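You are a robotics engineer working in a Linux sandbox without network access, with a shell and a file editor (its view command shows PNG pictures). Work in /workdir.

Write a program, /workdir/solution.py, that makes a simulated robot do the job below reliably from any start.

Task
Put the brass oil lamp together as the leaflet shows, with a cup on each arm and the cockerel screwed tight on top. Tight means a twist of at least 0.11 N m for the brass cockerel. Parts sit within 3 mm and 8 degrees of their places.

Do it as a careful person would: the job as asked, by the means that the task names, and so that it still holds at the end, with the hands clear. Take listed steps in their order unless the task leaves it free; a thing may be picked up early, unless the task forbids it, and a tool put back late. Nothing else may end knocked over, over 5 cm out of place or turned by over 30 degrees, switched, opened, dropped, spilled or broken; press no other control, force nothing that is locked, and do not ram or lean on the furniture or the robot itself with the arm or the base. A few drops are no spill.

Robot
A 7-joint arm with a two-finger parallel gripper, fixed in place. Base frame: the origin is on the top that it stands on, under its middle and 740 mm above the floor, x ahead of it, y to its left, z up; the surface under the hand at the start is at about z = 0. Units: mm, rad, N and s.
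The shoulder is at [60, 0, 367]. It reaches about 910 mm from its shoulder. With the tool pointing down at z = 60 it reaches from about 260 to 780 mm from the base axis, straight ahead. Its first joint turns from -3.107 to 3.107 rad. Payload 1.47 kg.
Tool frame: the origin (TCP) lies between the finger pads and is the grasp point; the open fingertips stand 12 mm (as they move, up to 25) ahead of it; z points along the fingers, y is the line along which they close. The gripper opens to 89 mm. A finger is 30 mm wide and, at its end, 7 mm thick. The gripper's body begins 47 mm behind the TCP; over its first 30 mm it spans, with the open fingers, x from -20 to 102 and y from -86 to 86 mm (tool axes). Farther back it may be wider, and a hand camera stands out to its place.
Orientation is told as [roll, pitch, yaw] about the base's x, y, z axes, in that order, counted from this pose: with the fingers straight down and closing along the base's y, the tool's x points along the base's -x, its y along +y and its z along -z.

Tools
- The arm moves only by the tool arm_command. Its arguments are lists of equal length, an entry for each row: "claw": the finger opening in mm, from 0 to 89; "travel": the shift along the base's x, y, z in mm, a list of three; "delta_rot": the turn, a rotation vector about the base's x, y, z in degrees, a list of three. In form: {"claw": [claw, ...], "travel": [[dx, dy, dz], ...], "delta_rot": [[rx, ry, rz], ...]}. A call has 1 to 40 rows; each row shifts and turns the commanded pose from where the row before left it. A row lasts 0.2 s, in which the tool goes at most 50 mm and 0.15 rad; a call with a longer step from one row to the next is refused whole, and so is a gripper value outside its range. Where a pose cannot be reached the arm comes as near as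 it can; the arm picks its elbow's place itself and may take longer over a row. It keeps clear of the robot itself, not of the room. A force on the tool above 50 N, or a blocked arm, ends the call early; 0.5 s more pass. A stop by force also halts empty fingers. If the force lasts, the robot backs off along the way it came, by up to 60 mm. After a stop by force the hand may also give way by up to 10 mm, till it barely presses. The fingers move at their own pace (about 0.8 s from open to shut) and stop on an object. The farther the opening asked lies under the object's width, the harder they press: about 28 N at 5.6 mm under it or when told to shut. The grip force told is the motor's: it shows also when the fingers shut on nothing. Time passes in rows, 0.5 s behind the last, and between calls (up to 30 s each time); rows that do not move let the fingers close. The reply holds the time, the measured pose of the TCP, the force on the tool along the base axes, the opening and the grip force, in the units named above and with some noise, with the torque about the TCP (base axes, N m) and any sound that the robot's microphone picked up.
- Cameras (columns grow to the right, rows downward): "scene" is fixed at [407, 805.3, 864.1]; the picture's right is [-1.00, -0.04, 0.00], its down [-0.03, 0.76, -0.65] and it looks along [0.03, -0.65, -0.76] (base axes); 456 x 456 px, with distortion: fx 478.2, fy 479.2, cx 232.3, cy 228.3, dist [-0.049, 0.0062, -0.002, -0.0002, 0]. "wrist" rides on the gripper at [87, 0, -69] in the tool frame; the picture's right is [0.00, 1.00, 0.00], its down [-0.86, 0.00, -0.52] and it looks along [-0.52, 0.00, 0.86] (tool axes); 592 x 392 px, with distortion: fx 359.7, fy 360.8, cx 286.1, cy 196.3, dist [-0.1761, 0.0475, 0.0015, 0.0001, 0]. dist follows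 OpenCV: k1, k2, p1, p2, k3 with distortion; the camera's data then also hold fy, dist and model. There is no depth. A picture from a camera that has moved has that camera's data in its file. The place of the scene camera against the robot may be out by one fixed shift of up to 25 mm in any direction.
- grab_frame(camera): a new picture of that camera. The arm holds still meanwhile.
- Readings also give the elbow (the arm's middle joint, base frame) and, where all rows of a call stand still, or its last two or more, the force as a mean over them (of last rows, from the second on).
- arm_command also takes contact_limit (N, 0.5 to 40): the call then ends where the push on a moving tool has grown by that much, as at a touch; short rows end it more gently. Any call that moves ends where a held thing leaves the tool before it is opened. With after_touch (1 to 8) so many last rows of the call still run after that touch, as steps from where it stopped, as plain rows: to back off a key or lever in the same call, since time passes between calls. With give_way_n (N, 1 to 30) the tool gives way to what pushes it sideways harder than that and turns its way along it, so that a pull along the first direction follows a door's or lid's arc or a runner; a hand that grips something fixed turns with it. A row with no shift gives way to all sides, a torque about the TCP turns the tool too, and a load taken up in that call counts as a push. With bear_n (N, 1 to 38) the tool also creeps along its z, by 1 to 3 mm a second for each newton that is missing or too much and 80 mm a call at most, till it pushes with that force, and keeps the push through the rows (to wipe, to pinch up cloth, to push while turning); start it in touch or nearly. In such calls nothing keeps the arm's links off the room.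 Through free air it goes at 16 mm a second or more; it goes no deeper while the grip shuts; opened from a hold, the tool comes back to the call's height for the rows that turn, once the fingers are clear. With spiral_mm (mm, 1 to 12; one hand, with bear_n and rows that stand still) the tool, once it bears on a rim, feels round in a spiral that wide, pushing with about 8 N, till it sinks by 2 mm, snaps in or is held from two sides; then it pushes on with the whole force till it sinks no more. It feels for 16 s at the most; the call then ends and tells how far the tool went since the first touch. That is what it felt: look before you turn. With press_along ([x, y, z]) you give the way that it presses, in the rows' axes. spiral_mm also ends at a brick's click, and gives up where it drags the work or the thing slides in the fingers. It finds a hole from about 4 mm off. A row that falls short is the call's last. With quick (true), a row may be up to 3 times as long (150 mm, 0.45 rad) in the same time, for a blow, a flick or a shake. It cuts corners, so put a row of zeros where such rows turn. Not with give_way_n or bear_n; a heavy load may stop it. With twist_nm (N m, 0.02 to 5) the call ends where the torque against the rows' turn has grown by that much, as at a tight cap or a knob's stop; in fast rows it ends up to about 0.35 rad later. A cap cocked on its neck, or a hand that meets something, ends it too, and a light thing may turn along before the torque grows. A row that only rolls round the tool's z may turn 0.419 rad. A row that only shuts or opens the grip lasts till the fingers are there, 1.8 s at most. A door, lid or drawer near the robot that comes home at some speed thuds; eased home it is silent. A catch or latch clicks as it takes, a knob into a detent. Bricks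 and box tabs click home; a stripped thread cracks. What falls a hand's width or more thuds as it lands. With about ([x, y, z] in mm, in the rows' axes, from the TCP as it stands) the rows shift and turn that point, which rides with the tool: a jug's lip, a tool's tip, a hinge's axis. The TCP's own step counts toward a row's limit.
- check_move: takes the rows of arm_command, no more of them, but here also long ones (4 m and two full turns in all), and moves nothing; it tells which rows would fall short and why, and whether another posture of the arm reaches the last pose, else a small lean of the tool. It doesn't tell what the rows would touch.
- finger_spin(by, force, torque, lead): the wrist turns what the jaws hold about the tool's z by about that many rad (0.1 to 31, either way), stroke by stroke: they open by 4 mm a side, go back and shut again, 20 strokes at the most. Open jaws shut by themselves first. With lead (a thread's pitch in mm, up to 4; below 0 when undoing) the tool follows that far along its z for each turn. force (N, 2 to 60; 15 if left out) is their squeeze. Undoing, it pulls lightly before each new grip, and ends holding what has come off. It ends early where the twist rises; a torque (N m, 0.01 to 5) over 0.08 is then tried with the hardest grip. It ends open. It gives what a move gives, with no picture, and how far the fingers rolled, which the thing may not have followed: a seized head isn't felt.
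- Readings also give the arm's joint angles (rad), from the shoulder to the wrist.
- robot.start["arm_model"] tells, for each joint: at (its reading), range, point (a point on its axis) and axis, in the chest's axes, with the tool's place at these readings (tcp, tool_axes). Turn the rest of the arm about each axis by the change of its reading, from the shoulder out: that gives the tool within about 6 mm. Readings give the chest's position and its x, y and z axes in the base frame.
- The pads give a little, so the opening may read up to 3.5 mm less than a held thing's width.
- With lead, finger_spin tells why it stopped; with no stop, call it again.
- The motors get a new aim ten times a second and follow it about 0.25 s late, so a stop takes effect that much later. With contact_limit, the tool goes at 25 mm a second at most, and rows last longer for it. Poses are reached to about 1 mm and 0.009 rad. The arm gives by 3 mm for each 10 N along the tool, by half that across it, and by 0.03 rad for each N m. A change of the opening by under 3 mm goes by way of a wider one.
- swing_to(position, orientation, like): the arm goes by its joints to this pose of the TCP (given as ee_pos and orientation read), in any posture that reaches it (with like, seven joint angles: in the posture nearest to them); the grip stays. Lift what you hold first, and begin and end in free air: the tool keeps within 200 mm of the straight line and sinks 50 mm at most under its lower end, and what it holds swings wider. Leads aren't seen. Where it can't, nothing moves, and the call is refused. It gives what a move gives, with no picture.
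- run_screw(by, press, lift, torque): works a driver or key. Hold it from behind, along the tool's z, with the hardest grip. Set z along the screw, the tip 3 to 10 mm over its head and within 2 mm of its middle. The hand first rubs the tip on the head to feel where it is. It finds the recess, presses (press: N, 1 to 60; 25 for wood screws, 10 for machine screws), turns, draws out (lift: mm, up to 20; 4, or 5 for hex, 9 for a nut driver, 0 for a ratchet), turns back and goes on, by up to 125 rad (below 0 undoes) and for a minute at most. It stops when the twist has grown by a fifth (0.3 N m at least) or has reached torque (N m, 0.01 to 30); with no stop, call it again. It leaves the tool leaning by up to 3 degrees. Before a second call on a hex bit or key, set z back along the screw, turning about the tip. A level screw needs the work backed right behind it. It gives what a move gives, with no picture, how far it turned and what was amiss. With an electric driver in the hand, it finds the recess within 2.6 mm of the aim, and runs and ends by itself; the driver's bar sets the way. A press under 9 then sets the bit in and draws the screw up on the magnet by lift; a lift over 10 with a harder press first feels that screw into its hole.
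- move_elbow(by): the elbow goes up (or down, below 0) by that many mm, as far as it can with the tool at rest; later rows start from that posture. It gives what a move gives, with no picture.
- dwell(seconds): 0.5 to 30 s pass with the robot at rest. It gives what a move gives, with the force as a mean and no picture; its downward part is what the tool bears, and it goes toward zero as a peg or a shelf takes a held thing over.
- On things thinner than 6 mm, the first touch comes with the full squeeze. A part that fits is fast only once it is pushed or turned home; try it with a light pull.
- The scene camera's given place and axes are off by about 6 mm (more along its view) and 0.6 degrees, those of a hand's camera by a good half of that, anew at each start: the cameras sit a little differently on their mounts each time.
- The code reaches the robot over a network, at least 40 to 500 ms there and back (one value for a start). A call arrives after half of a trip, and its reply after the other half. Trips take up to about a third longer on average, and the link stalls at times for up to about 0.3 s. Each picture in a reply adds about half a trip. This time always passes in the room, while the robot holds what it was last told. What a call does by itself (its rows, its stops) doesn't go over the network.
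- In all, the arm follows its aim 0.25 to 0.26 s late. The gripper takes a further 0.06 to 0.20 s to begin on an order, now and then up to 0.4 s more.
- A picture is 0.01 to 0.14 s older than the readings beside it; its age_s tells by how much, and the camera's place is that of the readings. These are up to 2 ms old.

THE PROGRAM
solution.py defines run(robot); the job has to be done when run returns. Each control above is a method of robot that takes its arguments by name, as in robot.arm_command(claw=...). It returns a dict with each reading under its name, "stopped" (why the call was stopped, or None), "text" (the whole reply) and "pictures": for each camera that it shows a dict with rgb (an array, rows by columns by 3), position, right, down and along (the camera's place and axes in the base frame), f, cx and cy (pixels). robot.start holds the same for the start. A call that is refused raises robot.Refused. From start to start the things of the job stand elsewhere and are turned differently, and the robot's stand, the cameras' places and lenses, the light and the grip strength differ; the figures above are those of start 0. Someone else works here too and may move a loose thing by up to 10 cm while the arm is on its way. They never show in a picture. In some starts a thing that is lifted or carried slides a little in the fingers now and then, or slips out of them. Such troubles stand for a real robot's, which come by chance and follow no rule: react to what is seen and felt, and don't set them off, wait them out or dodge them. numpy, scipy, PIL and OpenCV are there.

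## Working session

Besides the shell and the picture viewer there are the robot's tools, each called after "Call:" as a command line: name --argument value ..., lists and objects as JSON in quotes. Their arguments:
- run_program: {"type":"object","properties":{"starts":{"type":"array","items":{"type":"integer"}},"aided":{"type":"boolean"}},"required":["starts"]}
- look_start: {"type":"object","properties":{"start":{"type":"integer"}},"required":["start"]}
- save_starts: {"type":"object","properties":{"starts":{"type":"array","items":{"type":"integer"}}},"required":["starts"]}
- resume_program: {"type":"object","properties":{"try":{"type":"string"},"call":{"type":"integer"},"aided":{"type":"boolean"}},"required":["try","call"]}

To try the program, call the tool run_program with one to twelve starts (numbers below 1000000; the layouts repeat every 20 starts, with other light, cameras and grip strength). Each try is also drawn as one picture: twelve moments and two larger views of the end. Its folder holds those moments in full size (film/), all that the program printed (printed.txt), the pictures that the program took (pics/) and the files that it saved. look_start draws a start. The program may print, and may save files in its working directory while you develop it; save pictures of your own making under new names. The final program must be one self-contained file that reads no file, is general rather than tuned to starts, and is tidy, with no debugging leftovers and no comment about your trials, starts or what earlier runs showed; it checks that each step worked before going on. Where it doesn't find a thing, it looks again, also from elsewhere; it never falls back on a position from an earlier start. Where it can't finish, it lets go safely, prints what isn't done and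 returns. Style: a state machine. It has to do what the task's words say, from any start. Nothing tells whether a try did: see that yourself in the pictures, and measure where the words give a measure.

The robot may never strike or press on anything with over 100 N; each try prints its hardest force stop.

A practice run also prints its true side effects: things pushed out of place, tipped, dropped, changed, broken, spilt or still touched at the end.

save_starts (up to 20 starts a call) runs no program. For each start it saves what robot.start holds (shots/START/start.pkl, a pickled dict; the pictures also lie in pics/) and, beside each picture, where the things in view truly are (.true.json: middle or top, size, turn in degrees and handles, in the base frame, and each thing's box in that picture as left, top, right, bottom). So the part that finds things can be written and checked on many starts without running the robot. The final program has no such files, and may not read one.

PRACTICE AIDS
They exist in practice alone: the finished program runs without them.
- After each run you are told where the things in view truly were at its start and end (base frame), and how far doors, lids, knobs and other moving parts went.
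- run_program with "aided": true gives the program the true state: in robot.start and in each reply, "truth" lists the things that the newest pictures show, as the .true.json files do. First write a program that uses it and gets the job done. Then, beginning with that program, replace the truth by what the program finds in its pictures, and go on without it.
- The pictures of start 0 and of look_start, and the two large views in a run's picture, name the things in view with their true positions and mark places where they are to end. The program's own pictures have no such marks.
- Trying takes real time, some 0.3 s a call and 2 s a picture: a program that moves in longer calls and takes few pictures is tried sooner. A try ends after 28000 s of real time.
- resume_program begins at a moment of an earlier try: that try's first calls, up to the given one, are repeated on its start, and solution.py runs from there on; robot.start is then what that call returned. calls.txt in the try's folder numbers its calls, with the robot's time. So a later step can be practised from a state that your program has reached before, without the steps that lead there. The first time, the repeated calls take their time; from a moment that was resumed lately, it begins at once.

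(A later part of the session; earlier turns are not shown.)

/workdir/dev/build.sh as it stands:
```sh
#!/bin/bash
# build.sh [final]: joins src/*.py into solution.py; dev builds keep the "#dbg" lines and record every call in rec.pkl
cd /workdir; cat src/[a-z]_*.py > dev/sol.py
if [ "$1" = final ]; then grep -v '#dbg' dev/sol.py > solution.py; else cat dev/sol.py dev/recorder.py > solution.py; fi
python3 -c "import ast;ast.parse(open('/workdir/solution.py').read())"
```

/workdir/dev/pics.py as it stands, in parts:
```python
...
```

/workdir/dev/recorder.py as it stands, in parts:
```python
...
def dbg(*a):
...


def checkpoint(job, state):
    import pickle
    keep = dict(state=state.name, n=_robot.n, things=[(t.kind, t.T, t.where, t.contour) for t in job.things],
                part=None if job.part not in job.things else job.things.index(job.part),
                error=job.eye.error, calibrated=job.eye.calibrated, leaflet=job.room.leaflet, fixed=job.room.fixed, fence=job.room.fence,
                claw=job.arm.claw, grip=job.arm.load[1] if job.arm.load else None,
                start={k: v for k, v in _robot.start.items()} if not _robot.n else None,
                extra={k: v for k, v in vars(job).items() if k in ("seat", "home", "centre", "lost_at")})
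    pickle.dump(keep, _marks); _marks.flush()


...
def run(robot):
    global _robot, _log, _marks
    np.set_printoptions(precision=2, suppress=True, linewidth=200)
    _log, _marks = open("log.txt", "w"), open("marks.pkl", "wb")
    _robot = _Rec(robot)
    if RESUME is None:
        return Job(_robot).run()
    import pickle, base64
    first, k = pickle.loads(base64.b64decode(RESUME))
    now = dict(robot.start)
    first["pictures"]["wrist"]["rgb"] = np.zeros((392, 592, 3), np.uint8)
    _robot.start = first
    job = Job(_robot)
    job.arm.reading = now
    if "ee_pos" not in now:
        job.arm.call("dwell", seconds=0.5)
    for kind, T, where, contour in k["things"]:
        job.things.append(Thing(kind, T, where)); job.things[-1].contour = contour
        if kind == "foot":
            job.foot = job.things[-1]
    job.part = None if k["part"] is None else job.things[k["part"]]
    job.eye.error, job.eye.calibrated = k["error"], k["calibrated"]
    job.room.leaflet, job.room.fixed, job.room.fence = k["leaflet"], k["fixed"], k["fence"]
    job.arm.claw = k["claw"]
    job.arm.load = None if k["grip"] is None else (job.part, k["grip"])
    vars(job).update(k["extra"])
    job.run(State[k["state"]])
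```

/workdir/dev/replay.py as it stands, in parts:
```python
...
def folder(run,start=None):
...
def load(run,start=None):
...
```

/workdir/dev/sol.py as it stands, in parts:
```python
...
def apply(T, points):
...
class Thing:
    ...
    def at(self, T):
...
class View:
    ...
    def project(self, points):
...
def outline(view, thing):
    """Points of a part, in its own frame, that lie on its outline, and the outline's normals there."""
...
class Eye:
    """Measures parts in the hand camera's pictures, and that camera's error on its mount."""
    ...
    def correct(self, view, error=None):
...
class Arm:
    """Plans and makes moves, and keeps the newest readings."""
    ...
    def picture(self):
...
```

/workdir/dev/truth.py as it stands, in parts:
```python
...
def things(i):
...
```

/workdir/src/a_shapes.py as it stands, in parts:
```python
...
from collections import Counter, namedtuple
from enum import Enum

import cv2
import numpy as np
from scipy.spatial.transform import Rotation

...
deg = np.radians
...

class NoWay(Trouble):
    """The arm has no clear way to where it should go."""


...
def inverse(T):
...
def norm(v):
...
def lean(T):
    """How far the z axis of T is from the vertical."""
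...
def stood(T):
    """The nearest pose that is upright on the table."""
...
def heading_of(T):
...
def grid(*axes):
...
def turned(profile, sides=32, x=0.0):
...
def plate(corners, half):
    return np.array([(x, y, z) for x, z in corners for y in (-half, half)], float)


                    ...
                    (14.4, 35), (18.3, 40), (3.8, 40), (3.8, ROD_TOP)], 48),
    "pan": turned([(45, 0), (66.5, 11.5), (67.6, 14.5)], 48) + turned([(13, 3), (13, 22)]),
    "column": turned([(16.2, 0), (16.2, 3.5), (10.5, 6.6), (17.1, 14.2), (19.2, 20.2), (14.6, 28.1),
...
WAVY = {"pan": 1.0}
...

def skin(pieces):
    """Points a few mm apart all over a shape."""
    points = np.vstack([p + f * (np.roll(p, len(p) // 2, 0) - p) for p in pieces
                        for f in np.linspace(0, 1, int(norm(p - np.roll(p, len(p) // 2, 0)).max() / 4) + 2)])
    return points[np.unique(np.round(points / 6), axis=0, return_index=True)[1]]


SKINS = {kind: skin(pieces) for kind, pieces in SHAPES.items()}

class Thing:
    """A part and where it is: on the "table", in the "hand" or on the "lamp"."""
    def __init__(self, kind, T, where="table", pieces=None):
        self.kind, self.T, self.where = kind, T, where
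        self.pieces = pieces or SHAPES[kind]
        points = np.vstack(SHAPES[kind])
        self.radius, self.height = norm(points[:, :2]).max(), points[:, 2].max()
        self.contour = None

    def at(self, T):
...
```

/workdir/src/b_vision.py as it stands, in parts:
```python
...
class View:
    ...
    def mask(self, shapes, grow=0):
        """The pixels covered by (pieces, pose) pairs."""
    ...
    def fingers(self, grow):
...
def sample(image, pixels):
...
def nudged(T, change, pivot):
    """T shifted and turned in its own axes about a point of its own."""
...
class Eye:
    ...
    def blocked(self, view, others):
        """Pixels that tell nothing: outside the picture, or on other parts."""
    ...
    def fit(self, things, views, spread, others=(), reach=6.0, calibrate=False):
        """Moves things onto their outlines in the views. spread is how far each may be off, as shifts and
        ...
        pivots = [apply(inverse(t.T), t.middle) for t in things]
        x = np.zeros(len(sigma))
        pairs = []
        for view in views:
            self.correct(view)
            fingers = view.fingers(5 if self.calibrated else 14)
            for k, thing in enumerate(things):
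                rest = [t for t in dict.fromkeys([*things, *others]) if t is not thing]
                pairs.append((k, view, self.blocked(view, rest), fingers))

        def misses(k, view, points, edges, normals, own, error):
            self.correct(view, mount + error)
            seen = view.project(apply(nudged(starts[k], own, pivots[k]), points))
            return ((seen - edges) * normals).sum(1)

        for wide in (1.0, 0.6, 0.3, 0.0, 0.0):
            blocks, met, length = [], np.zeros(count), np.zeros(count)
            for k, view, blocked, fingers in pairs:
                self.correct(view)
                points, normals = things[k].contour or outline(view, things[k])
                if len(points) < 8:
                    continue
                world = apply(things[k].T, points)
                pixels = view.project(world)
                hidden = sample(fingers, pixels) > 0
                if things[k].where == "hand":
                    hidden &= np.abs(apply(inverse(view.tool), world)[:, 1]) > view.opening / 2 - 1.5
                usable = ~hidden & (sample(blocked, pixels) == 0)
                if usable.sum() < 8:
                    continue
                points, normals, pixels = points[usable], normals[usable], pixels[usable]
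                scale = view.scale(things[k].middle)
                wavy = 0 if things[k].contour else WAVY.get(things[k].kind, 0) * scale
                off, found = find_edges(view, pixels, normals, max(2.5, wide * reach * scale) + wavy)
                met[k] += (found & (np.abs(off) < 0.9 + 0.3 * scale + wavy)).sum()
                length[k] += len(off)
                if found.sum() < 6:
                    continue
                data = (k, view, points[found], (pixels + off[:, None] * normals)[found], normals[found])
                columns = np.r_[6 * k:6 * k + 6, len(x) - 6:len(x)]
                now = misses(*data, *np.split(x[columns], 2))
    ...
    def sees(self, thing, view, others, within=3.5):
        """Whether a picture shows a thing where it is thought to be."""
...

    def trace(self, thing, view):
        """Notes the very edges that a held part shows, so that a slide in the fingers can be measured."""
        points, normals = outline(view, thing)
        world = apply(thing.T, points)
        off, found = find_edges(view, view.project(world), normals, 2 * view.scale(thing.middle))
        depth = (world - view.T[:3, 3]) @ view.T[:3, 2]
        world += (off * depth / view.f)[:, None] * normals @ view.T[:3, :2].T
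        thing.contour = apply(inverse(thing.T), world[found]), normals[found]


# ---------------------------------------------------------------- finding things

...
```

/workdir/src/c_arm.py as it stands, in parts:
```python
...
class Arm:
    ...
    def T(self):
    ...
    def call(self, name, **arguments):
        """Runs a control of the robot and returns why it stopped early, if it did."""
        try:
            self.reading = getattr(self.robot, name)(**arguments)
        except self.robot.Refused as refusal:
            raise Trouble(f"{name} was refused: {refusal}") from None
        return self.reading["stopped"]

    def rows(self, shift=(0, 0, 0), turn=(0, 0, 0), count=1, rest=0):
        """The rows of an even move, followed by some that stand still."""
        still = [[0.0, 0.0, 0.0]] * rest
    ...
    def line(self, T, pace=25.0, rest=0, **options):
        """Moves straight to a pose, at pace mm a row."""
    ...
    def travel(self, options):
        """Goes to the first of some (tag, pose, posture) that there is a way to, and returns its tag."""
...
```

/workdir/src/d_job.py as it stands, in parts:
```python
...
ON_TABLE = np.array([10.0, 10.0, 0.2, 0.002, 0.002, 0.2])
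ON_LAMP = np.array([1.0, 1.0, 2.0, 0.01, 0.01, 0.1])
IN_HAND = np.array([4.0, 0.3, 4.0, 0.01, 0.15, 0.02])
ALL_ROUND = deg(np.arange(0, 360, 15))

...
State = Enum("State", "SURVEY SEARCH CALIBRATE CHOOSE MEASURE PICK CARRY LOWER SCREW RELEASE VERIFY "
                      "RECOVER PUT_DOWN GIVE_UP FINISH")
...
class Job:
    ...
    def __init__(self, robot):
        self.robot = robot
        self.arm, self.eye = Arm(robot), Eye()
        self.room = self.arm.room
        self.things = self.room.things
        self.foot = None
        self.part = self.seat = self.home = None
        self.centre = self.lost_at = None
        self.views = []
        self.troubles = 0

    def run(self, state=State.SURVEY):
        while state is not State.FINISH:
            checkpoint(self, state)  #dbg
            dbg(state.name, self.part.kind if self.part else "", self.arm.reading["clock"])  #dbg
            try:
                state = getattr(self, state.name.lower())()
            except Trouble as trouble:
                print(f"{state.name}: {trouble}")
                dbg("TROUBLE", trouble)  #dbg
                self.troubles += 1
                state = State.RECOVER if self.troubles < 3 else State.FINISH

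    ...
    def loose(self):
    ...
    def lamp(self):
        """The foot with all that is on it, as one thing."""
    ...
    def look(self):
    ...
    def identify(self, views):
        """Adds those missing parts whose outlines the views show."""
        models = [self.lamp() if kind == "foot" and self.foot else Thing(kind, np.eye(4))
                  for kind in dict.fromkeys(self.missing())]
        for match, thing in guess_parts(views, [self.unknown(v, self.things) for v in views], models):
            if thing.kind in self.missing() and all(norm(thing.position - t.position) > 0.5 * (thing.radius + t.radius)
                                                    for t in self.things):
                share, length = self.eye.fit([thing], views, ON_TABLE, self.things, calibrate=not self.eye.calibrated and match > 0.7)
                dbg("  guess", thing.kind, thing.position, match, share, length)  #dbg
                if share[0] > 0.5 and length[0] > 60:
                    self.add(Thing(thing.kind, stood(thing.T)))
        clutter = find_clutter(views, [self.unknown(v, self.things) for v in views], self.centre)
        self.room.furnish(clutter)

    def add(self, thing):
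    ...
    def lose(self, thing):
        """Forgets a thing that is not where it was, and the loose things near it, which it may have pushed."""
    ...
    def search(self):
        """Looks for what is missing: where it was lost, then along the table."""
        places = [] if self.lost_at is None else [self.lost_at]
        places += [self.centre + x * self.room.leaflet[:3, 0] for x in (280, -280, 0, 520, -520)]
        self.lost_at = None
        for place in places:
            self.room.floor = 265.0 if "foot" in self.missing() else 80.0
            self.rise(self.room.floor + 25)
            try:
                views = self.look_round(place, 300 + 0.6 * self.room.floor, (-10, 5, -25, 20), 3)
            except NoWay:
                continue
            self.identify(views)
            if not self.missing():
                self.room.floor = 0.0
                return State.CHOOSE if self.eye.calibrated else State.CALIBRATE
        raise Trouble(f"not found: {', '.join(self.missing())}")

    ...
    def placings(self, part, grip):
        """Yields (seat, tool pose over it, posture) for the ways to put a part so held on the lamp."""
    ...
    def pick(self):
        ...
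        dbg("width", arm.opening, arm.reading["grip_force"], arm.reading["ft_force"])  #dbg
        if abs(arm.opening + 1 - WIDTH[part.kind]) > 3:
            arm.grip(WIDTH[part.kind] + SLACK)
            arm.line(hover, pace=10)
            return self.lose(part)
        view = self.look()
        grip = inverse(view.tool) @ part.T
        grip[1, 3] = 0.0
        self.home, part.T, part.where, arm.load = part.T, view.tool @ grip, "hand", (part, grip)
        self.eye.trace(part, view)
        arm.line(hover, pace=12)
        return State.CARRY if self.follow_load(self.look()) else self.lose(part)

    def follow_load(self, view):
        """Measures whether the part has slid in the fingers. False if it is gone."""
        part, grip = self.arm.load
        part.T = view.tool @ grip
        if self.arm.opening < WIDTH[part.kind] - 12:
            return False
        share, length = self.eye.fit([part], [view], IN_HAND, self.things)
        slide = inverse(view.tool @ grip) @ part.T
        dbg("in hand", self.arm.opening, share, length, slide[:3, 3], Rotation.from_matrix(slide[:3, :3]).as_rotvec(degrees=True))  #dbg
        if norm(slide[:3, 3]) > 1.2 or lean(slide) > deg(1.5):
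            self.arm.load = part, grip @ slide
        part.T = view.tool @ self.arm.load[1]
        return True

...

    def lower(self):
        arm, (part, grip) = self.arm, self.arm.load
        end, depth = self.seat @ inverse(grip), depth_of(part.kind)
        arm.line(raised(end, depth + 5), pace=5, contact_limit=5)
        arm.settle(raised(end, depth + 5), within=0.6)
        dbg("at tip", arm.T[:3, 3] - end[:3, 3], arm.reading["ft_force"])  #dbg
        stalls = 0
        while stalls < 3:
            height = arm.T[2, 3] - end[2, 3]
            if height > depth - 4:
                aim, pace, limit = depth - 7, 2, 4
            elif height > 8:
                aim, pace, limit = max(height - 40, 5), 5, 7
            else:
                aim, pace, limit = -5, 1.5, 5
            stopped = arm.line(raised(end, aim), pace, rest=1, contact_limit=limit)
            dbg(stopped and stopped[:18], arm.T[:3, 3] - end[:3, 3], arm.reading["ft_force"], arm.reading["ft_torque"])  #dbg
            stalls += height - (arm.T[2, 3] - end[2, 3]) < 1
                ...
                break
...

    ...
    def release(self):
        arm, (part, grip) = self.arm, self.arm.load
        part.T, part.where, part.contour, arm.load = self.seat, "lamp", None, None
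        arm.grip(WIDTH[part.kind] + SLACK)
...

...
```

```bash
cd /workdir && python3 - <<'EOF'
p='/workdir/src/d_job.py'; s=open(p).read()
s=s.replace('''                share, length = self.eye.fit([thing], views, ON_TABLE, self.things, calibrate=not self.eye.calibrated and match > 0.7)
''','''                share, length = copy(self.eye).fit([thing], views, ON_TABLE, self.things, calibrate=not self.eye.calibrated)
''')
s=s.replace('''                    self.add(Thing(thing.kind, stood(thing.T)))
''','''                    self.add(Thing(thing.kind, stood(thing.T)))
        if self.things and not self.eye.calibrated:
            self.eye.fit(self.things, self.views, ON_TABLE, calibrate=True)
''')
s=s.replace('''                continue
            self.identify(views)
''','''                continue
            self.views += views
            self.identify(views)
''')
s=s.replace("share[0] > 0.5 and length[0] > 60","share[0] > 0.55 and length[0] > 70")
open(p,'w').write(s)
p='/workdir/src/a_shapes.py'; s=open(p).read()
s=s.replace("from enum import Enum\n","from copy import copy\nfrom enum import Enum\n")
open(p,'w').write(s)
EOF
dev/build.sh
```

```text
(no output)
```

Call:
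run_program --starts '[3,0]'

```text
start 3: the program ran to its end; ended at 92 s after 39 calls; force stops 0; side effects: none; picture: runs/008_start3/film.png
truly, at the start (base frame, mm): lamp foot middle [301.0, -336.0, 102.0], turned -170.0 degrees; drip pan middle [298.0, -143.0, 11.0], turned -135.0 degrees; tall column middle [109.0, -268.0, 33.0], turned -176.0 degrees; three-armed branch middle [330.0, -628.0, 13.0], turned 166.0 degrees; oil cup middle [232.0, -481.0, 17.0], turned 1.0 degrees; oil cup middle [111.0, -148.0, 17.0], turned 79.0 degrees; oil cup middle [215.0, -2.0, 17.0], turned 164.0 degrees; round bead middle [177.0, -556.0, 18.0], turned 158.0 degrees; brass cockerel middle [154.0, -658.0, 34.0], turned -126.0 degrees
truly, at the end (base frame, mm): lamp foot middle [301.0, -336.0, 102.0], turned -170.0 degrees; drip pan middle [313.0, -172.0, 11.0], turned -133.0 degrees; tall column middle [109.0, -268.0, 33.0], turned -176.0 degrees; three-armed branch middle [330.0, -628.0, 13.0], turned 166.0 degrees; oil cup middle [232.0, -481.0, 17.0], turned 1.0 degrees; oil cup middle [111.0, -148.0, 17.0], turned 79.0 degrees; oil cup middle [215.0, -2.0, 17.0], turned 164.0 degrees; round bead middle [177.0, -556.0, 18.0], turned 158.0 degrees; brass cockerel middle [154.0, -658.0, 34.0], turned -126.0 degrees; leaflet middle [532.0, -329.0, 133.0], turned -90.0 degrees
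CARRY: a swing was stopped: the held thing left the tool; the commanded pose is now the measured one

start 0: the program ran to its end; ended at 105 s after 46 calls; force stops 0; side effects: lamp pan is still touched; picture: runs/008_start0/film.png
truly, at the start (base frame, mm): lamp foot middle [400.0, 88.0, 102.0], turned 104.0 degrees; drip pan middle [523.0, 231.0, 11.0], turned 47.0 degrees; tall column middle [601.0, 126.0, 33.0], turned 163.0 degrees; three-armed branch middle [251.0, -61.0, 13.0], turned -41.0 degrees; oil cup middle [697.0, 349.0, 17.0], turned 46.0 degrees; oil cup middle [527.0, 13.0, 17.0], turned -149.0 degrees; oil cup middle [353.0, 331.0, 17.0], turned 155.0 degrees; round bead middle [287.0, -232.0, 18.0], turned -165.0 degrees; brass cockerel middle [282.0, 173.0, 34.0], turned 57.0 degrees; leaflet middle [614.0, -100.0, 133.0], turned -135.0 degrees
truly, at the end (base frame, mm): lamp foot middle [400.0, 89.0, 102.0], turned 104.0 degrees; drip pan middle [396.0, 90.0, 216.0], turned 72.0 degrees; tall column middle [601.0, 126.0, 33.0], turned 163.0 degrees; three-armed branch middle [251.0, -61.0, 13.0], turned -41.0 degrees; oil cup middle [697.0, 349.0, 17.0], turned 46.0 degrees; oil cup middle [527.0, 13.0, 17.0], turned -149.0 degrees; oil cup middle [353.0, 331.0, 17.0], turned 155.0 degrees; round bead middle [287.0, -232.0, 18.0], turned -165.0 degrees; brass cockerel middle [282.0, 173.0, 34.0], turned 57.0 degrees; leaflet middle [614.0, -100.0, 133.0], turned -135.0 degrees
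```

```bash
cd /workdir/dev && for s in 3 0; do grep -v guess ../runs/008_start$s/log.txt | tail -n +4 | cut -c1-150;  ls ../runs/008_start$s/pics | grep png | tr -d 'a-z_.' | tr '\n' ' '; done; python3 - <<'EOF'
from replay import *
L=load(8,3)
for n,k,r in L[-3:]: print(n,k, r.get('text'))
EOF
python3 pics.py 8 0 'range(36,199)' 3 0.9
```

```text
[24] [ 0.25  0.32  3.68 -0.42 -0.02 -0.45] foot [ 300.7 -335.6]; pan [ 297.89 -144.57]; column [ 109.48 -267.73]; bead [ 177.11 -555.83]; cup [ 111.16
[24]   sees foot [0.87] [447.] [-0.52  0.1   0.07]
[24] CHOOSE  56.2
[24] MEASURE pan 56.2
[28] [0.93] [ 298.5  -143.69    0.09]
[28] PICK pan 74.3
[30]   sees pan [0.98] [394.] [-0.83  0.78 -0.35]
[30] [ 298.22 -143.25   -0.09] tilt 39.999999999999986 heading -155.2306495883382
[32] None [-0.23 -0.61 -1.35]
[33]   sees pan [0.56] [511.] [-1.97 -1.83 -1.84]
[34] width 25.7 28.3 [-0.1, 0.4, -0.4]
[37] in hand 25.7 [0.81] [286.] [ 0.49  0.29 -0.1 ] [ 0.03 -0.07 -0.27]
[37] CARRY pan 86.7
[39] TROUBLE a swing was stopped: the held thing left the tool; the commanded pose is now the measured one
[39] RECOVER pan 91.5
000 000 003 006 008 011 013 016 019 024 027 030 033 035 038 041 044 046 [23] [ 3.22 -1.11 -0.63  0.03  0.02  0.17] pan [523.49 230.  ]; foot [399.79  88.12]; cup [525.99  12.69]; cup [352.5  330.94]; cup [696.78 347.65]; c
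[23]   sees foot [0.94] [451.] [ 0.13  0.29 -0.73]
[23] CHOOSE  63.1
[23] MEASURE pan 63.1
[27] [0.97] [523.72 230.84   0.05]
[27] PICK pan 82.4
[29]   sees pan [0.93] [490.] [-1.62  0.5  -0.02]
[29] [523.08 230.96   0.13] tilt 39.99999999999999 heading -204.94596515232334
[31] None [0.41 0.01 0.95]
[32]   sees pan [0.44] [491.] [-3.46  0.79 -1.81]
[33] width 24.8 27.8 [-1.0, -0.4, 1.8]
[36] in hand 24.8 [0.82] [196.] [-0.01 -0.04 -0.01] [-0.07  0.07  0.01]
[36] CARRY pan 92.8
[38] over [399.79  88.12  40.  ] 24.8 -180.49232278551312
[39] in hand 24.8 [0.6] [215.] [-5.08  0.68  1.31] [-0.31  1.83  0.53]
[39]   sees foot [0.8] [170.] [ 0.33  0.08 -0.61]
[39] LOWER pan 97.4
[41] at tip [  0.31  -0.17 169.86] [-1.0, -0.6, -2.0]
[42] stopped in row 4:  [ -0.09  -0.17 166.06] [-0.6, -0.6, -2.7] [0.02, -0.01, -0.02]
[43] stopped in row 2:  [ -0.19   0.53 166.16] [-0.1, 0.5, -2.6] [0.0, -0.03, 0.0]
[44] stopped in row 3:  [  0.61   0.63 166.26] [-0.1, -0.6, -1.9] [0.04, -0.04, -0.03]
[45] stopped in row 3:  [  0.61   0.73 166.16] [-0.3, 0.1, -2.3] [-0.03, -0.04, 0.01]
000 000 006 009 011 013 016 018 021 023 026 029 032 034 037 040 043 045 049 057 grab_frame {'camera': 'wrist'} taken
swing_to {'position': [315.6293802031773, -183.75622225256217, 250.0], 'orientation': [4.440892098500626e-16, -0.6987318621719225, -2.680184148135007], 'like': [-0.4080989824820601, -0.012303581330267365, 0.11506526159449249, 2.3425819608714957, -0.4639021206585437, 1.381921729526195, -0.5309809357452067]} clock: 90.6
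ee_pos: [315.5, -184.1, 250.3]
orientation: [0.004, -0.695, -2.683]
ft_force: [-0.6, -0.1, -0.1]
ft_torque: [-0.01, 0.0, 0.03]
width: 0.1
grip_force: 20.0
joint angles: [-0.347, -0.017, 0.052, 2.346, -0.464, 1.379, -0.531]
elbow: [106.0, -14.2, 657.7]
chest position: [-0.0, 0.2, 367.1]
chest axes: [[1.0, 0.0, 0.0], [0.0, 1.0, 0.0], [0.0, 0.0, 1.0]]
heard: thud
swing_to {'position': [307.5825425843307, -331.79755131836174, 263.09076450275353], 'orientation': [-0.0051804543966718075, -0.6940410904586541, -2.6163066663758467], 'like': [-0.6698176310282847, 0.11149913120600521, 0.0585749115493459, 2.173122783912204, -0.6562266185970431, 1.2726278585778552, -0.7999855377713284]} clock: 91.5
ee_pos: [315.7, -184.1, 250.4]
orientation: [0.001, -0.7, -2.683]
ft_force: [0.1, -0.4, -0.1]
ft_torque: [-0.01, 0.02, -0.01]
width: 0.1
grip_force: 20.5
joint angles: [-0.346, -0.012, 0.052, 2.34, -0.464, 1.384, -0.529]
elbow: [105.2, -16.1, 661.2]
chest position: [-0.0, 0.2, 367.1]
chest axes: [[1.0, 0.0, 0.0], [0.0, 1.0, 0.0], [0.0, 0.0, 1.0]]
stopped: the held thing left the tool; the commanded pose is now the measured one
```

View /workdir/dev/v.png

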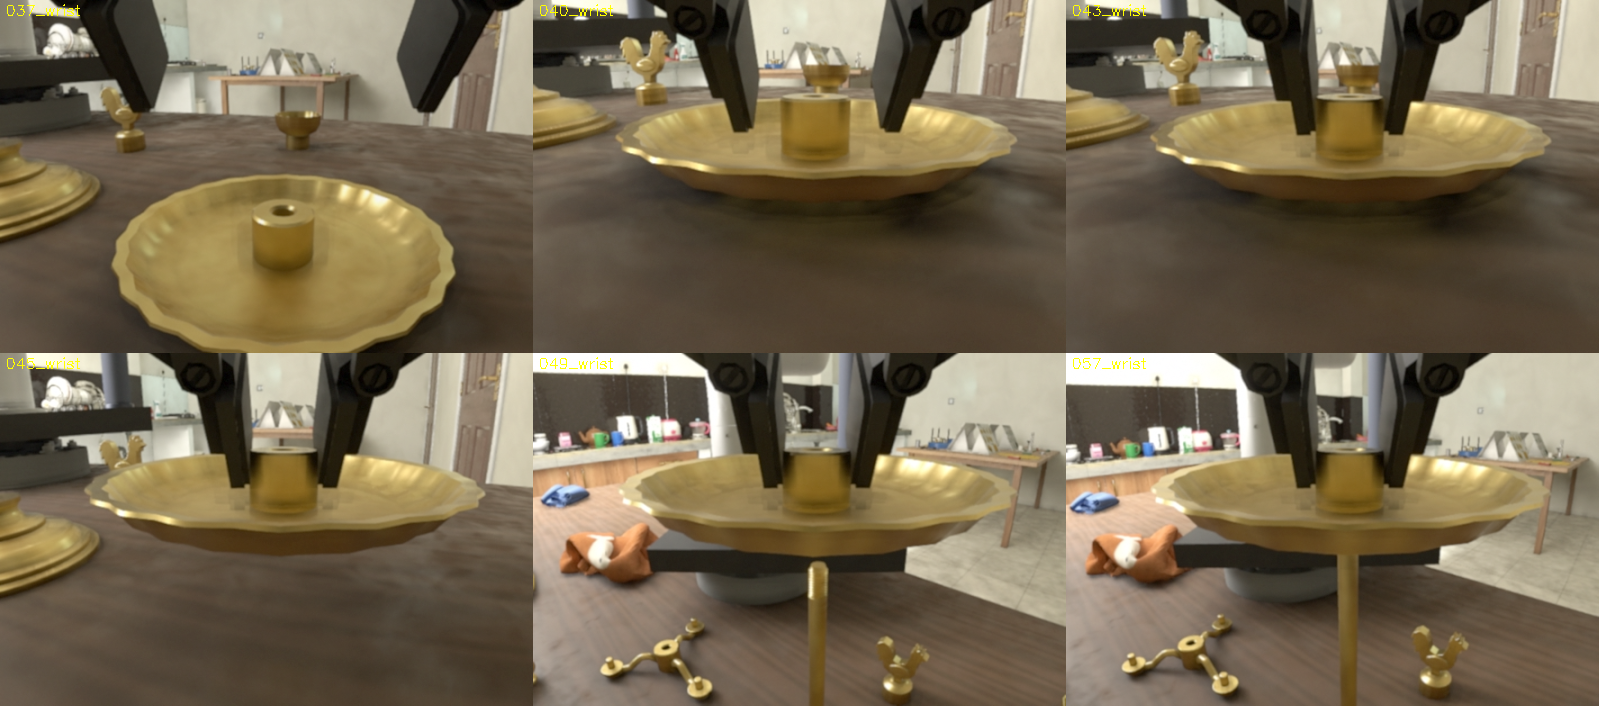

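```bash
cd /workdir/dev && cat > rv.py <<'EOF'
# helpers for offline work on recorded tries
import pickle,cv2,numpy as np,sol
from sol import *
from replay import load,folder
np.set_printoptions(precision=2,suppress=True,linewidth=170)
sol.dbg=print; sol.checkpoint=lambda *a:None
def marks(run,st):
    f=open(folder(run,st)+'/marks.pkl','rb'); M=[]
    while True:
        try: M.append(pickle.load(f))
        except EOFError: return M
def views(run,st,want=None):
    """call number -> View (with .rgb), corrected with the try's last mount error"""
    L=load(run,st); R=type('R',(),{'start':L[0][2]}); A=Arm(R); eye=Eye(); V={}
    try: eye.error=marks(run,st)[-1]['error']; eye.calibrated=True
    except FileNotFoundError: pass
    for i,(n,k,r) in enumerate(L):
        if n=='grab_frame':
            if want is None or i in want:
                R.grab_frame=lambda camera:r; V[i]=eye.correct(A.picture())
        elif isinstance(r,dict) and 'ee_pos' in r: A.reading=r
    return V,eye
def things_at(run,st,n):
    m=[m for m in marks(run,st) if m['n']<=n][-1]
    return [Thing(t[0],t[1],t[2]) for t in m['things']],m
def draw(view,things,box=None,size=520,pad=10,pts=None):
    uv=np.vstack([view.project(apply(t.T,outline(view,t)[0])) for t in things]) if pts is None else pts
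    lo=np.maximum(uv.min(0)-pad,0).astype(int); hi=np.minimum(uv.max(0)+pad,view.size).astype(int)
    if box: lo,hi=np.array(box[:2]),np.array(box[2:])
    s=size/max(hi-lo); rgb=view.tone**2
    im=cv2.resize((255*(rgb[lo[1]:hi[1],lo[0]:hi[0],::-1]/255)**.7).astype(np.uint8),None,fx=s,fy=s,interpolation=cv2.INTER_CUBIC)
    for q in (uv-lo+.5)*s-.5: cv2.circle(im,tuple(np.round(q).astype(int).tolist()),1 if s>2.5 else 0,(255,0,0),-1)
    return im[::-1,::-1]
def sheet(ims,nc,name='v.png'):
    rows=[]
    w=max(i.shape[1] for i in ims)
    for j in range(0,len(ims),nc):
        r=ims[j:j+nc]; h=max(i.shape[0] for i in r); r=[cv2.copyMakeBorder(i,0,h-i.shape[0],0,w-i.shape[1],0) for i in r]
        rows.append(np.hstack(r+[np.zeros_like(r[0])]*(nc-len(r))))
    cv2.imwrite('/workdir/dev/'+name,np.vstack(rows))
EOF
cat > t3.py <<'EOF'
from rv import *
ims=[]
V,eye=views(8,3,(26,28,30,33,35,37)); th,m=things_at(8,3,37); pan=[t for t in th if t.kind=='pan'][0]
home=m['extra']['home']
ims+=[draw(V[30],[pan.at(home)],size=780),draw(V[35],[pan.at(home)],size=780)]
V,eye=views(8,0,(34,39)); th,m=things_at(8,0,37); pan=[t for t in th if t.kind=='pan'][0]
for i in (34,39):
    v=V[i]; pan.T=v.tool@m['grip']; ims.append(draw(v,[pan],size=780))
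c=[t for t in m['things'] if t[0]=='pan'][0][3]
for i in (34,39):
    v=V[i]; ims.append(draw(v,[pan],size=780,pts=v.project(apply(v.tool@m['grip'],c[0]))))
sheet(ims,2)
EOF
python3 t3.py
```

```text
(no output)
```

View /workdir/dev/v.png

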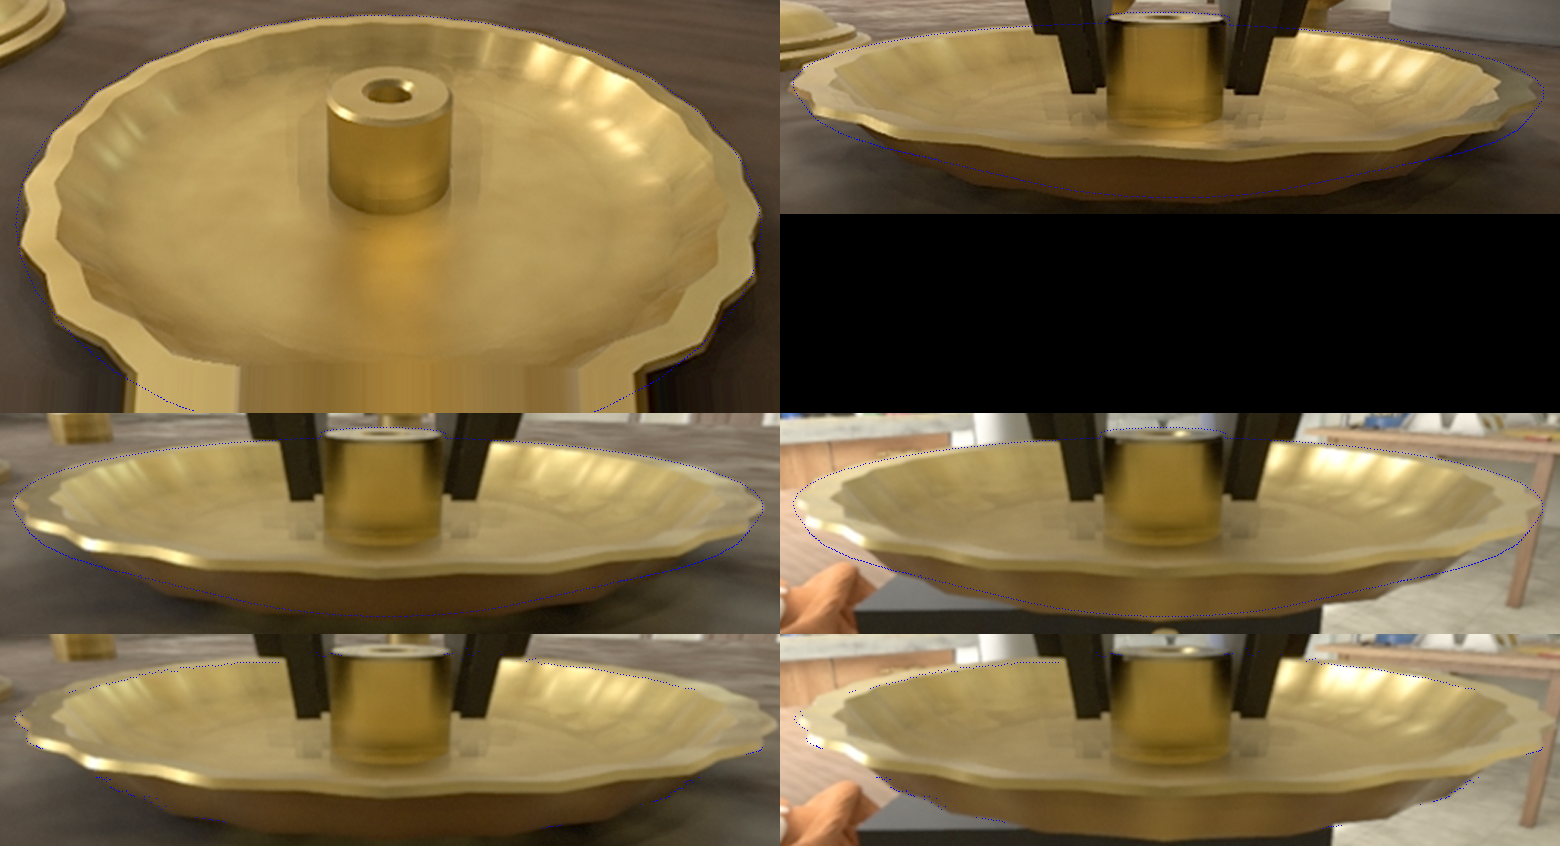

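```bash
cd /workdir && python3 - <<'EOF'
p='/workdir/src/a_shapes.py'; s=open(p).read()
s=s.replace('''    "pan": turned([(45, 0), (66.5, 11.5), (67.6, 14.5)], 48) + turned([(13, 3), (13, 22)]),''',
'''    "pan": turned([(47, 0), (54, 3.5), (61, 12.3), (66.2, 12.8), (66.2, 14), (60, 14), (52, 5), (44, 3), (13, 3),
                   (13, 22)], 48),''')
s=s.replace("        self.contour = None\n","")
open(p,'w').write(s)
p='/workdir/src/b_vision.py'; s=open(p).read()
s=s.replace("things[k].contour or outline(view, things[k])","outline(view, things[k])")
s=s.replace("wavy = 0 if things[k].contour else WAVY","wavy = WAVY")
a=s.index("    def trace(self"); b=s.index("# ---------------------------------------------------------------- finding things")
s=s[:a].rstrip()+'''


class Likeness:
    """The edges that a part shows when it is first gripped, by which a later slide in the fingers is measured."""

    def __init__(self, thing, view):
        slope = self.slopes(view)
        strength = norm(slope)
        rows, columns = np.nonzero(view.mask([(thing.pieces, thing.T)], 2) & view.inside & ~view.fingers(3)
                                   & (strength > 0.3))
        pixels, normals = np.c_[columns, rows], slope[rows, columns] / strength[rows, columns, None]
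        crest = strength[rows, columns] >= np.maximum(*(sample(strength, pixels + s * normals) for s in (-1, 1)))
        pixels, self.normals = pixels[crest][::2], normals[crest][::2]
        surface = apply(inverse(view.T) @ thing.T, skin(thing.pieces, 1.0))
        nearest = cKDTree(surface[:, :2] / surface[:, 2:] * view.f + view.centre).query(pixels, 12)[1]
        rays = np.c_[(pixels - view.centre) / view.f, np.ones(len(pixels))]
        self.points = apply(inverse(view.tool) @ view.T, rays * surface[nearest, 2].min(1, keepdims=True))
        self.pivot = self.points.mean(0)

    @staticmethod
    def slopes(view, blur=0.9):
        tone = cv2.GaussianBlur(view.tone, (0, 0), blur)
        both = np.stack([cv2.Sobel(tone, -1, *d, scale=1 / 8) for d in ((1, 0), (0, 1))], -1)
        return both[..., 0, :] + both[..., 1, :] + both[..., 2, :]

    def slide(self, view):
        """The part's move in the tool frame since it was gripped, and how well the edges then match."""
        eye = apply(inverse(view.tool), view.T[:3, 3]) * [1, 0, 1]
        along = (self.pivot * [1, 0, 1] - eye) / norm(self.pivot * [1, 0, 1] - eye)
        axes = np.array([np.cross((0, 1, 0), along), along])

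        def match(trials, blur):
            slope = self.slopes(view, blur)
            slope /= norm(slope)[..., None] + 0.15
            scores = []
            for chunk in np.array_split(trials, len(trials) // 500 + 1):
                turns = Rotation.from_rotvec(np.outer(chunk[:, 2], (0, 1, 0))).as_matrix()
                moved = (self.points - self.pivot) @ turns.transpose(0, 2, 1) + (self.pivot + chunk[:, :2] @ axes)[:, None]
                found = sample(slope, view.project(apply(view.tool, moved)))
                scores.append(((found * self.normals).sum(-1) ** 4).mean(1))
            return np.concatenate(scores)

        trials = grid(np.arange(-16, 16.1, 0.8), np.arange(-15, 15.1, 3), deg(np.arange(-16, 16.1, 2)))
        seeds = np.vstack([np.zeros(3), trials[np.argsort(-match(trials, 2.0))[:8]]])
        for step in ((0.4, 1.2, 0.014), (0.15, 0.4, 0.005)):
            trials = (seeds[:, None] + grid(*[range(-2, 3)] * 3) * step).reshape(-1, 3)
            scores = match(trials, 0.9).reshape(len(seeds), -1)
            seeds = trials.reshape(len(seeds), -1, 3)[np.arange(len(seeds)), scores.argmax(1)]
        scores = scores.max(1) * np.r_[1.1, np.ones(len(seeds) - 1)]
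        best = seeds[scores.argmax()]
        return nudged(np.eye(4), np.r_[best[:2] @ axes, 0, best[2], 0], self.pivot), scores.max()


'''+s[b:]
s=s.replace('''                if things[k].where == "hand":
                    hidden &= np.abs(apply(inverse(view.tool), world)[:, 1]) > view.opening / 2 - 1.5
''','')
s=s.replace('''                world = apply(things[k].T, points)
                pixels = view.project(world)
                hidden = sample(fingers, pixels) > 0
                usable = ~hidden & (sample(blocked, pixels) == 0)
''','''                pixels = view.project(apply(things[k].T, points))
                usable = sample(blocked, pixels) == 0
''')
s=s.replace("pairs.append((k, view, self.blocked(view, rest), fingers))","pairs.append((k, view, self.blocked(view, rest) | fingers))")
s=s.replace("for k, view, blocked, fingers in pairs:","for k, view, blocked in pairs:")
open(p,'w').write(s)
p='/workdir/src/a_shapes.py'; s=open(p).read()
a=s.index("def skin("); b=s.index("SKINS =")
s=s[:a]+'''def skin(pieces, spacing):
    """Points about so far apart all over a shape."""
    points = []
    for piece in pieces:
        half = len(piece) // 2
        loops = [np.vstack([np.linspace(a, b, int(norm(piece - np.roll(piece, 1, 0))[1:half].max() / spacing) + 2)
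                            for a, b in zip(loop, np.roll(loop, -1, 0))]) for loop in (piece[:half], piece[half:])]
        points.append(np.linspace(*loops, int(norm(loops[0] - loops[1]).max() / spacing) + 2).reshape(-1, 3))
    points = np.vstack(points)
    return points[np.unique(np.round(points / spacing), axis=0, return_index=True)[1]]


'''+s[b:]
s=s.replace("skin(pieces) for","skin(pieces, 6.0) for")
s=s.replace("for x, z in corners for y in (-half, half)]","for y in (-half, half) for x, z in corners]")
s=s.replace("from scipy.spatial.transform","from scipy.spatial import cKDTree\nfrom scipy.spatial.transform")
open(p,'w').write(s)
EOF
dev/build.sh; cd dev; cat > t3.py <<'EOF'
from rv import *
import time
print({k:len(v) for k,v in SKINS.items()})
ims=[]
V,eye=views(8,3,(30,35,37)); th,m=things_at(8,3,37); pan=[t for t in th if t.kind=='pan'][0]
home=m['extra']['home']
ims+=[draw(V[35],[pan.at(home)],size=780)]
for i in (30,35): eye.sees(pan.at(home),V[i],[])
def test(V,t,grip,ids):
    t.T=V[ids[0]].tool@grip; t0=time.time(); lk=Likeness(t,V[ids[0]]); print(t.kind,len(lk.points),time.time()-t0)
    for i in ids[1:]:
        t0=time.time(); S,sc=lk.slide(V[i]); d=inverse(grip)@S@grip; print('  ',i,d[:3,3],np.degrees(lean(d)).round(2),round(sc,3),round(time.time()-t0,1))
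    return lk
test(V,pan,m['grip'],(35,37))
V,eye=views(8,0,(34,36,39,46)); th,m=things_at(8,0,37); pan=[t for t in th if t.kind=='pan'][0]
lk=test(V,pan,m['grip'],(34,36,39,46))
v=V[39]; pan.T=v.tool@m['grip']; ims.append(draw(v,[pan],size=780)); ims.append(draw(v,[pan],size=780,pts=v.project(apply(v.tool,lk.points))))
V,eye=views(7,3,(34,36,39,45,74,76,79,85)); th,m=things_at(7,3,37); pan=[t for t in th if t.kind=='pan'][0]
test(V,pan,m['grip'],(34,36,39,45))
th,m=things_at(7,3,77); c=[t for t in th if t.kind=='column'][0]
lk=test(V,c,m['grip'],(74,76,79,85)); v=V[79]; ims.append(draw(v,[c],size=400,pts=v.project(apply(v.tool,lk.points))))
sheet(ims,2)
EOF
python3 t3.py
```

```text
{'foot': 724, 'pan': 628, 'column': 244, 'branch': 342, 'bead': 140, 'cockerel': 182, 'cup': 176}
  sees pan [0.98] [748.] [1.36 1.08 1.31]
  sees pan [0.79] [829.] [ 0.06 -0.55 -0.69]
pan 2659 0.30815720558166504
   37 [0. 0. 0.] 0.0 0.511 6.5
pan 2114 0.20847105979919434
   36 [-0. -0.  0.] 0.0 0.537 4.6
   39 [-0. -0.  0.] 0.0 0.448 4.8
   46 [ 0.34 -0.   -0.2 ] 0.29 0.41 4.3
pan 2811 0.2841613292694092
   36 [ 0.  0. -0.] 0.0 0.42 6.3
   39 [ 0.  0. -0.] 0.0 0.416 6.3
   45 [ 0.  0. -0.] 0.0 0.411 6.2
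column 1305 0.20150399208068848
   76 [0. 0. 0.] 0.0 0.49 2.7
   79 [-1.31  0.01  0.25] 0.57 0.369 2.7
   85 [-1.31  0.01  0.25] 0.57 0.387 2.7
```

View /workdir/dev/v.png

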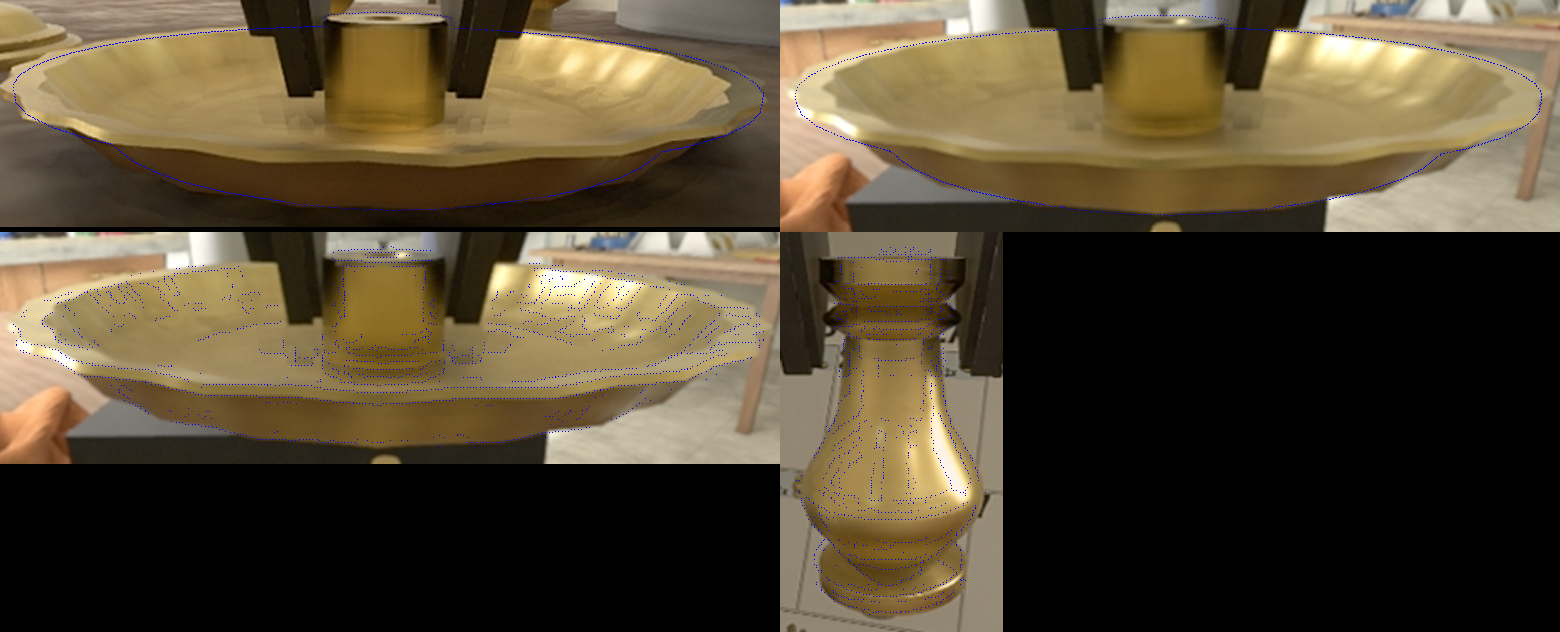

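```bash
cd /workdir && python3 - <<'EOF'
p='/workdir/src/b_vision.py'; s=open(p).read()
s=s.replace("& (strength > 0.3))","& (strength > 0.6))")
s=s.replace('''        pixels, self.normals = pixels[crest][::2], normals[crest][::2]
''','''        chosen = np.random.default_rng(0).permutation(np.flatnonzero(crest))[:500]
        pixels, self.normals = pixels[chosen], normals[chosen]
''')
open(p,'w').write(s)

p='/workdir/src/d_job.py'; s=open(p).read()
s=s.replace('''IN_HAND = np.array([4.0, 0.3, 4.0, 0.01, 0.15, 0.02])
''','')
s=s.replace('''        self.home, part.T, part.where, arm.load = part.T, view.tool @ grip, "hand", (part, grip)
        self.eye.trace(part, view)
        arm.line(hover, pace=12)
        return State.CARRY if self.follow_load(self.look()) else self.lose(part)
''','''        self.home, part.T, part.where, arm.load = part.T, view.tool @ grip, "hand", (part, grip)
        self.first_grip = grip, Likeness(part, view)
        arm.line(hover, pace=12)
        self.follow_load()
        return State.CARRY
''')
a=s.index("    def follow_load("); b=s.index("    def lower(")
s=s[:a]+'''    def follow_load(self):
        """Takes a picture and measures in it how far the part has slid in the fingers."""
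        view, (grip, likeness) = self.look(), self.first_grip
        slide, match = likeness.slide(view)
        d = inverse(grip) @ slide @ grip  #dbg
        dbg("in hand", self.arm.opening, d[:3, 3], np.degrees(lean(d)).round(1), round(match, 2))  #dbg
        self.arm.load = self.part, slide @ grip
        self.part.T = view.tool @ slide @ grip
        return view

    def carry(self):
        self.seat = self.arm.travel(self.placings(*self.arm.load))
        dbg("over", self.seat[:3, 3], self.arm.opening, np.degrees(heading_of(self.arm.T)))  #dbg
        view = self.follow_load()
        self.eye.sees(self.lamp(), view, self.loose() + [self.part])
        return State.LOWER

'''+s[b:]
s=s.replace('''part.T, part.where, part.contour, arm.load = self.seat, "lamp", None, None''','''part.T, part.where, arm.load = self.seat, "lamp", None''')
s=s.replace('''            except Trouble as trouble:
''','''            except Slipped:
                print(f"The {self.part.kind} slipped from the fingers.")
                dbg("SLIPPED", self.arm.T[:3, 3])  #dbg
                self.part.T = self.arm.T @ self.arm.load[1]
                state = self.lose(self.part)
            except Trouble as trouble:
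''')
s=s.replace("self.part = self.seat = self.home = None","self.part = self.seat = self.home = self.first_grip = None")
open(p,'w').write(s)

p='/workdir/src/c_arm.py'; s=open(p).read()
s=s.replace('''from None
        return self.reading["stopped"]
''','''from None
        if self.load and self.claw == 0 and self.opening < 4:
            raise Slipped()
        return self.reading["stopped"]
''')
open(p,'w').write(s)
p='/workdir/src/a_shapes.py'; s=open(p).read()
s=s.replace('''class NoWay(''','''class Slipped(Exception):
    """The part is no longer between the fingers."""


class NoWay(''',1)
open(p,'w').write(s)
p='/workdir/dev/recorder.py'; s=open(p).read()
s=s.replace('"lost_at")}','"lost_at")}, first=job.first_grip and (job.first_grip[0], vars(job.first_grip[1]))')
s=s.replace(", t.contour) for",") for").replace("for kind, T, where, contour in","for kind, T, where in").replace("; job.things[-1].contour = contour","")
s=s.replace('''    vars(job).update(k["extra"])
''','''    vars(job).update(k["extra"])
    if k["first"]:
        job.first_grip = k["first"][0], Likeness.__new__(Likeness)
        vars(job.first_grip[1]).update(k["first"][1])
''')
open(p,'w').write(s)
EOF
dev/build.sh; cd dev; python3 t3.py
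```

```text
{'foot': 724, 'pan': 628, 'column': 244, 'branch': 342, 'bead': 140, 'cockerel': 182, 'cup': 176}
  sees pan [0.98] [748.] [1.36 1.08 1.31]
  sees pan [0.79] [829.] [ 0.06 -0.55 -0.69]
pan 500 0.2927384376525879
   37 [0. 0. 0.] 0.0 0.67 1.2
pan 500 0.2585763931274414
   36 [-0. -0.  0.] 0.0 0.704 1.2
   39 [-0. -0.  0.] 0.0 0.576 1.1
   46 [-0.04  0.   -0.04] 0.29 0.543 1.1
pan 500 0.2545430660247803
   36 [ 0.  0. -0.] 0.0 0.599 1.1
   39 [ 0.  0. -0.] 0.0 0.587 0.9
   45 [ 0.  0. -0.] 0.0 0.571 0.9
column 500 0.10950803756713867
   76 [0. 0. 0.] 0.0 0.617 0.8
   79 [-1.73  0.01 -0.38] 1.38 0.432 1.0
   85 [-1.29  0.01  0.22] 0.57 0.464 1.0
```

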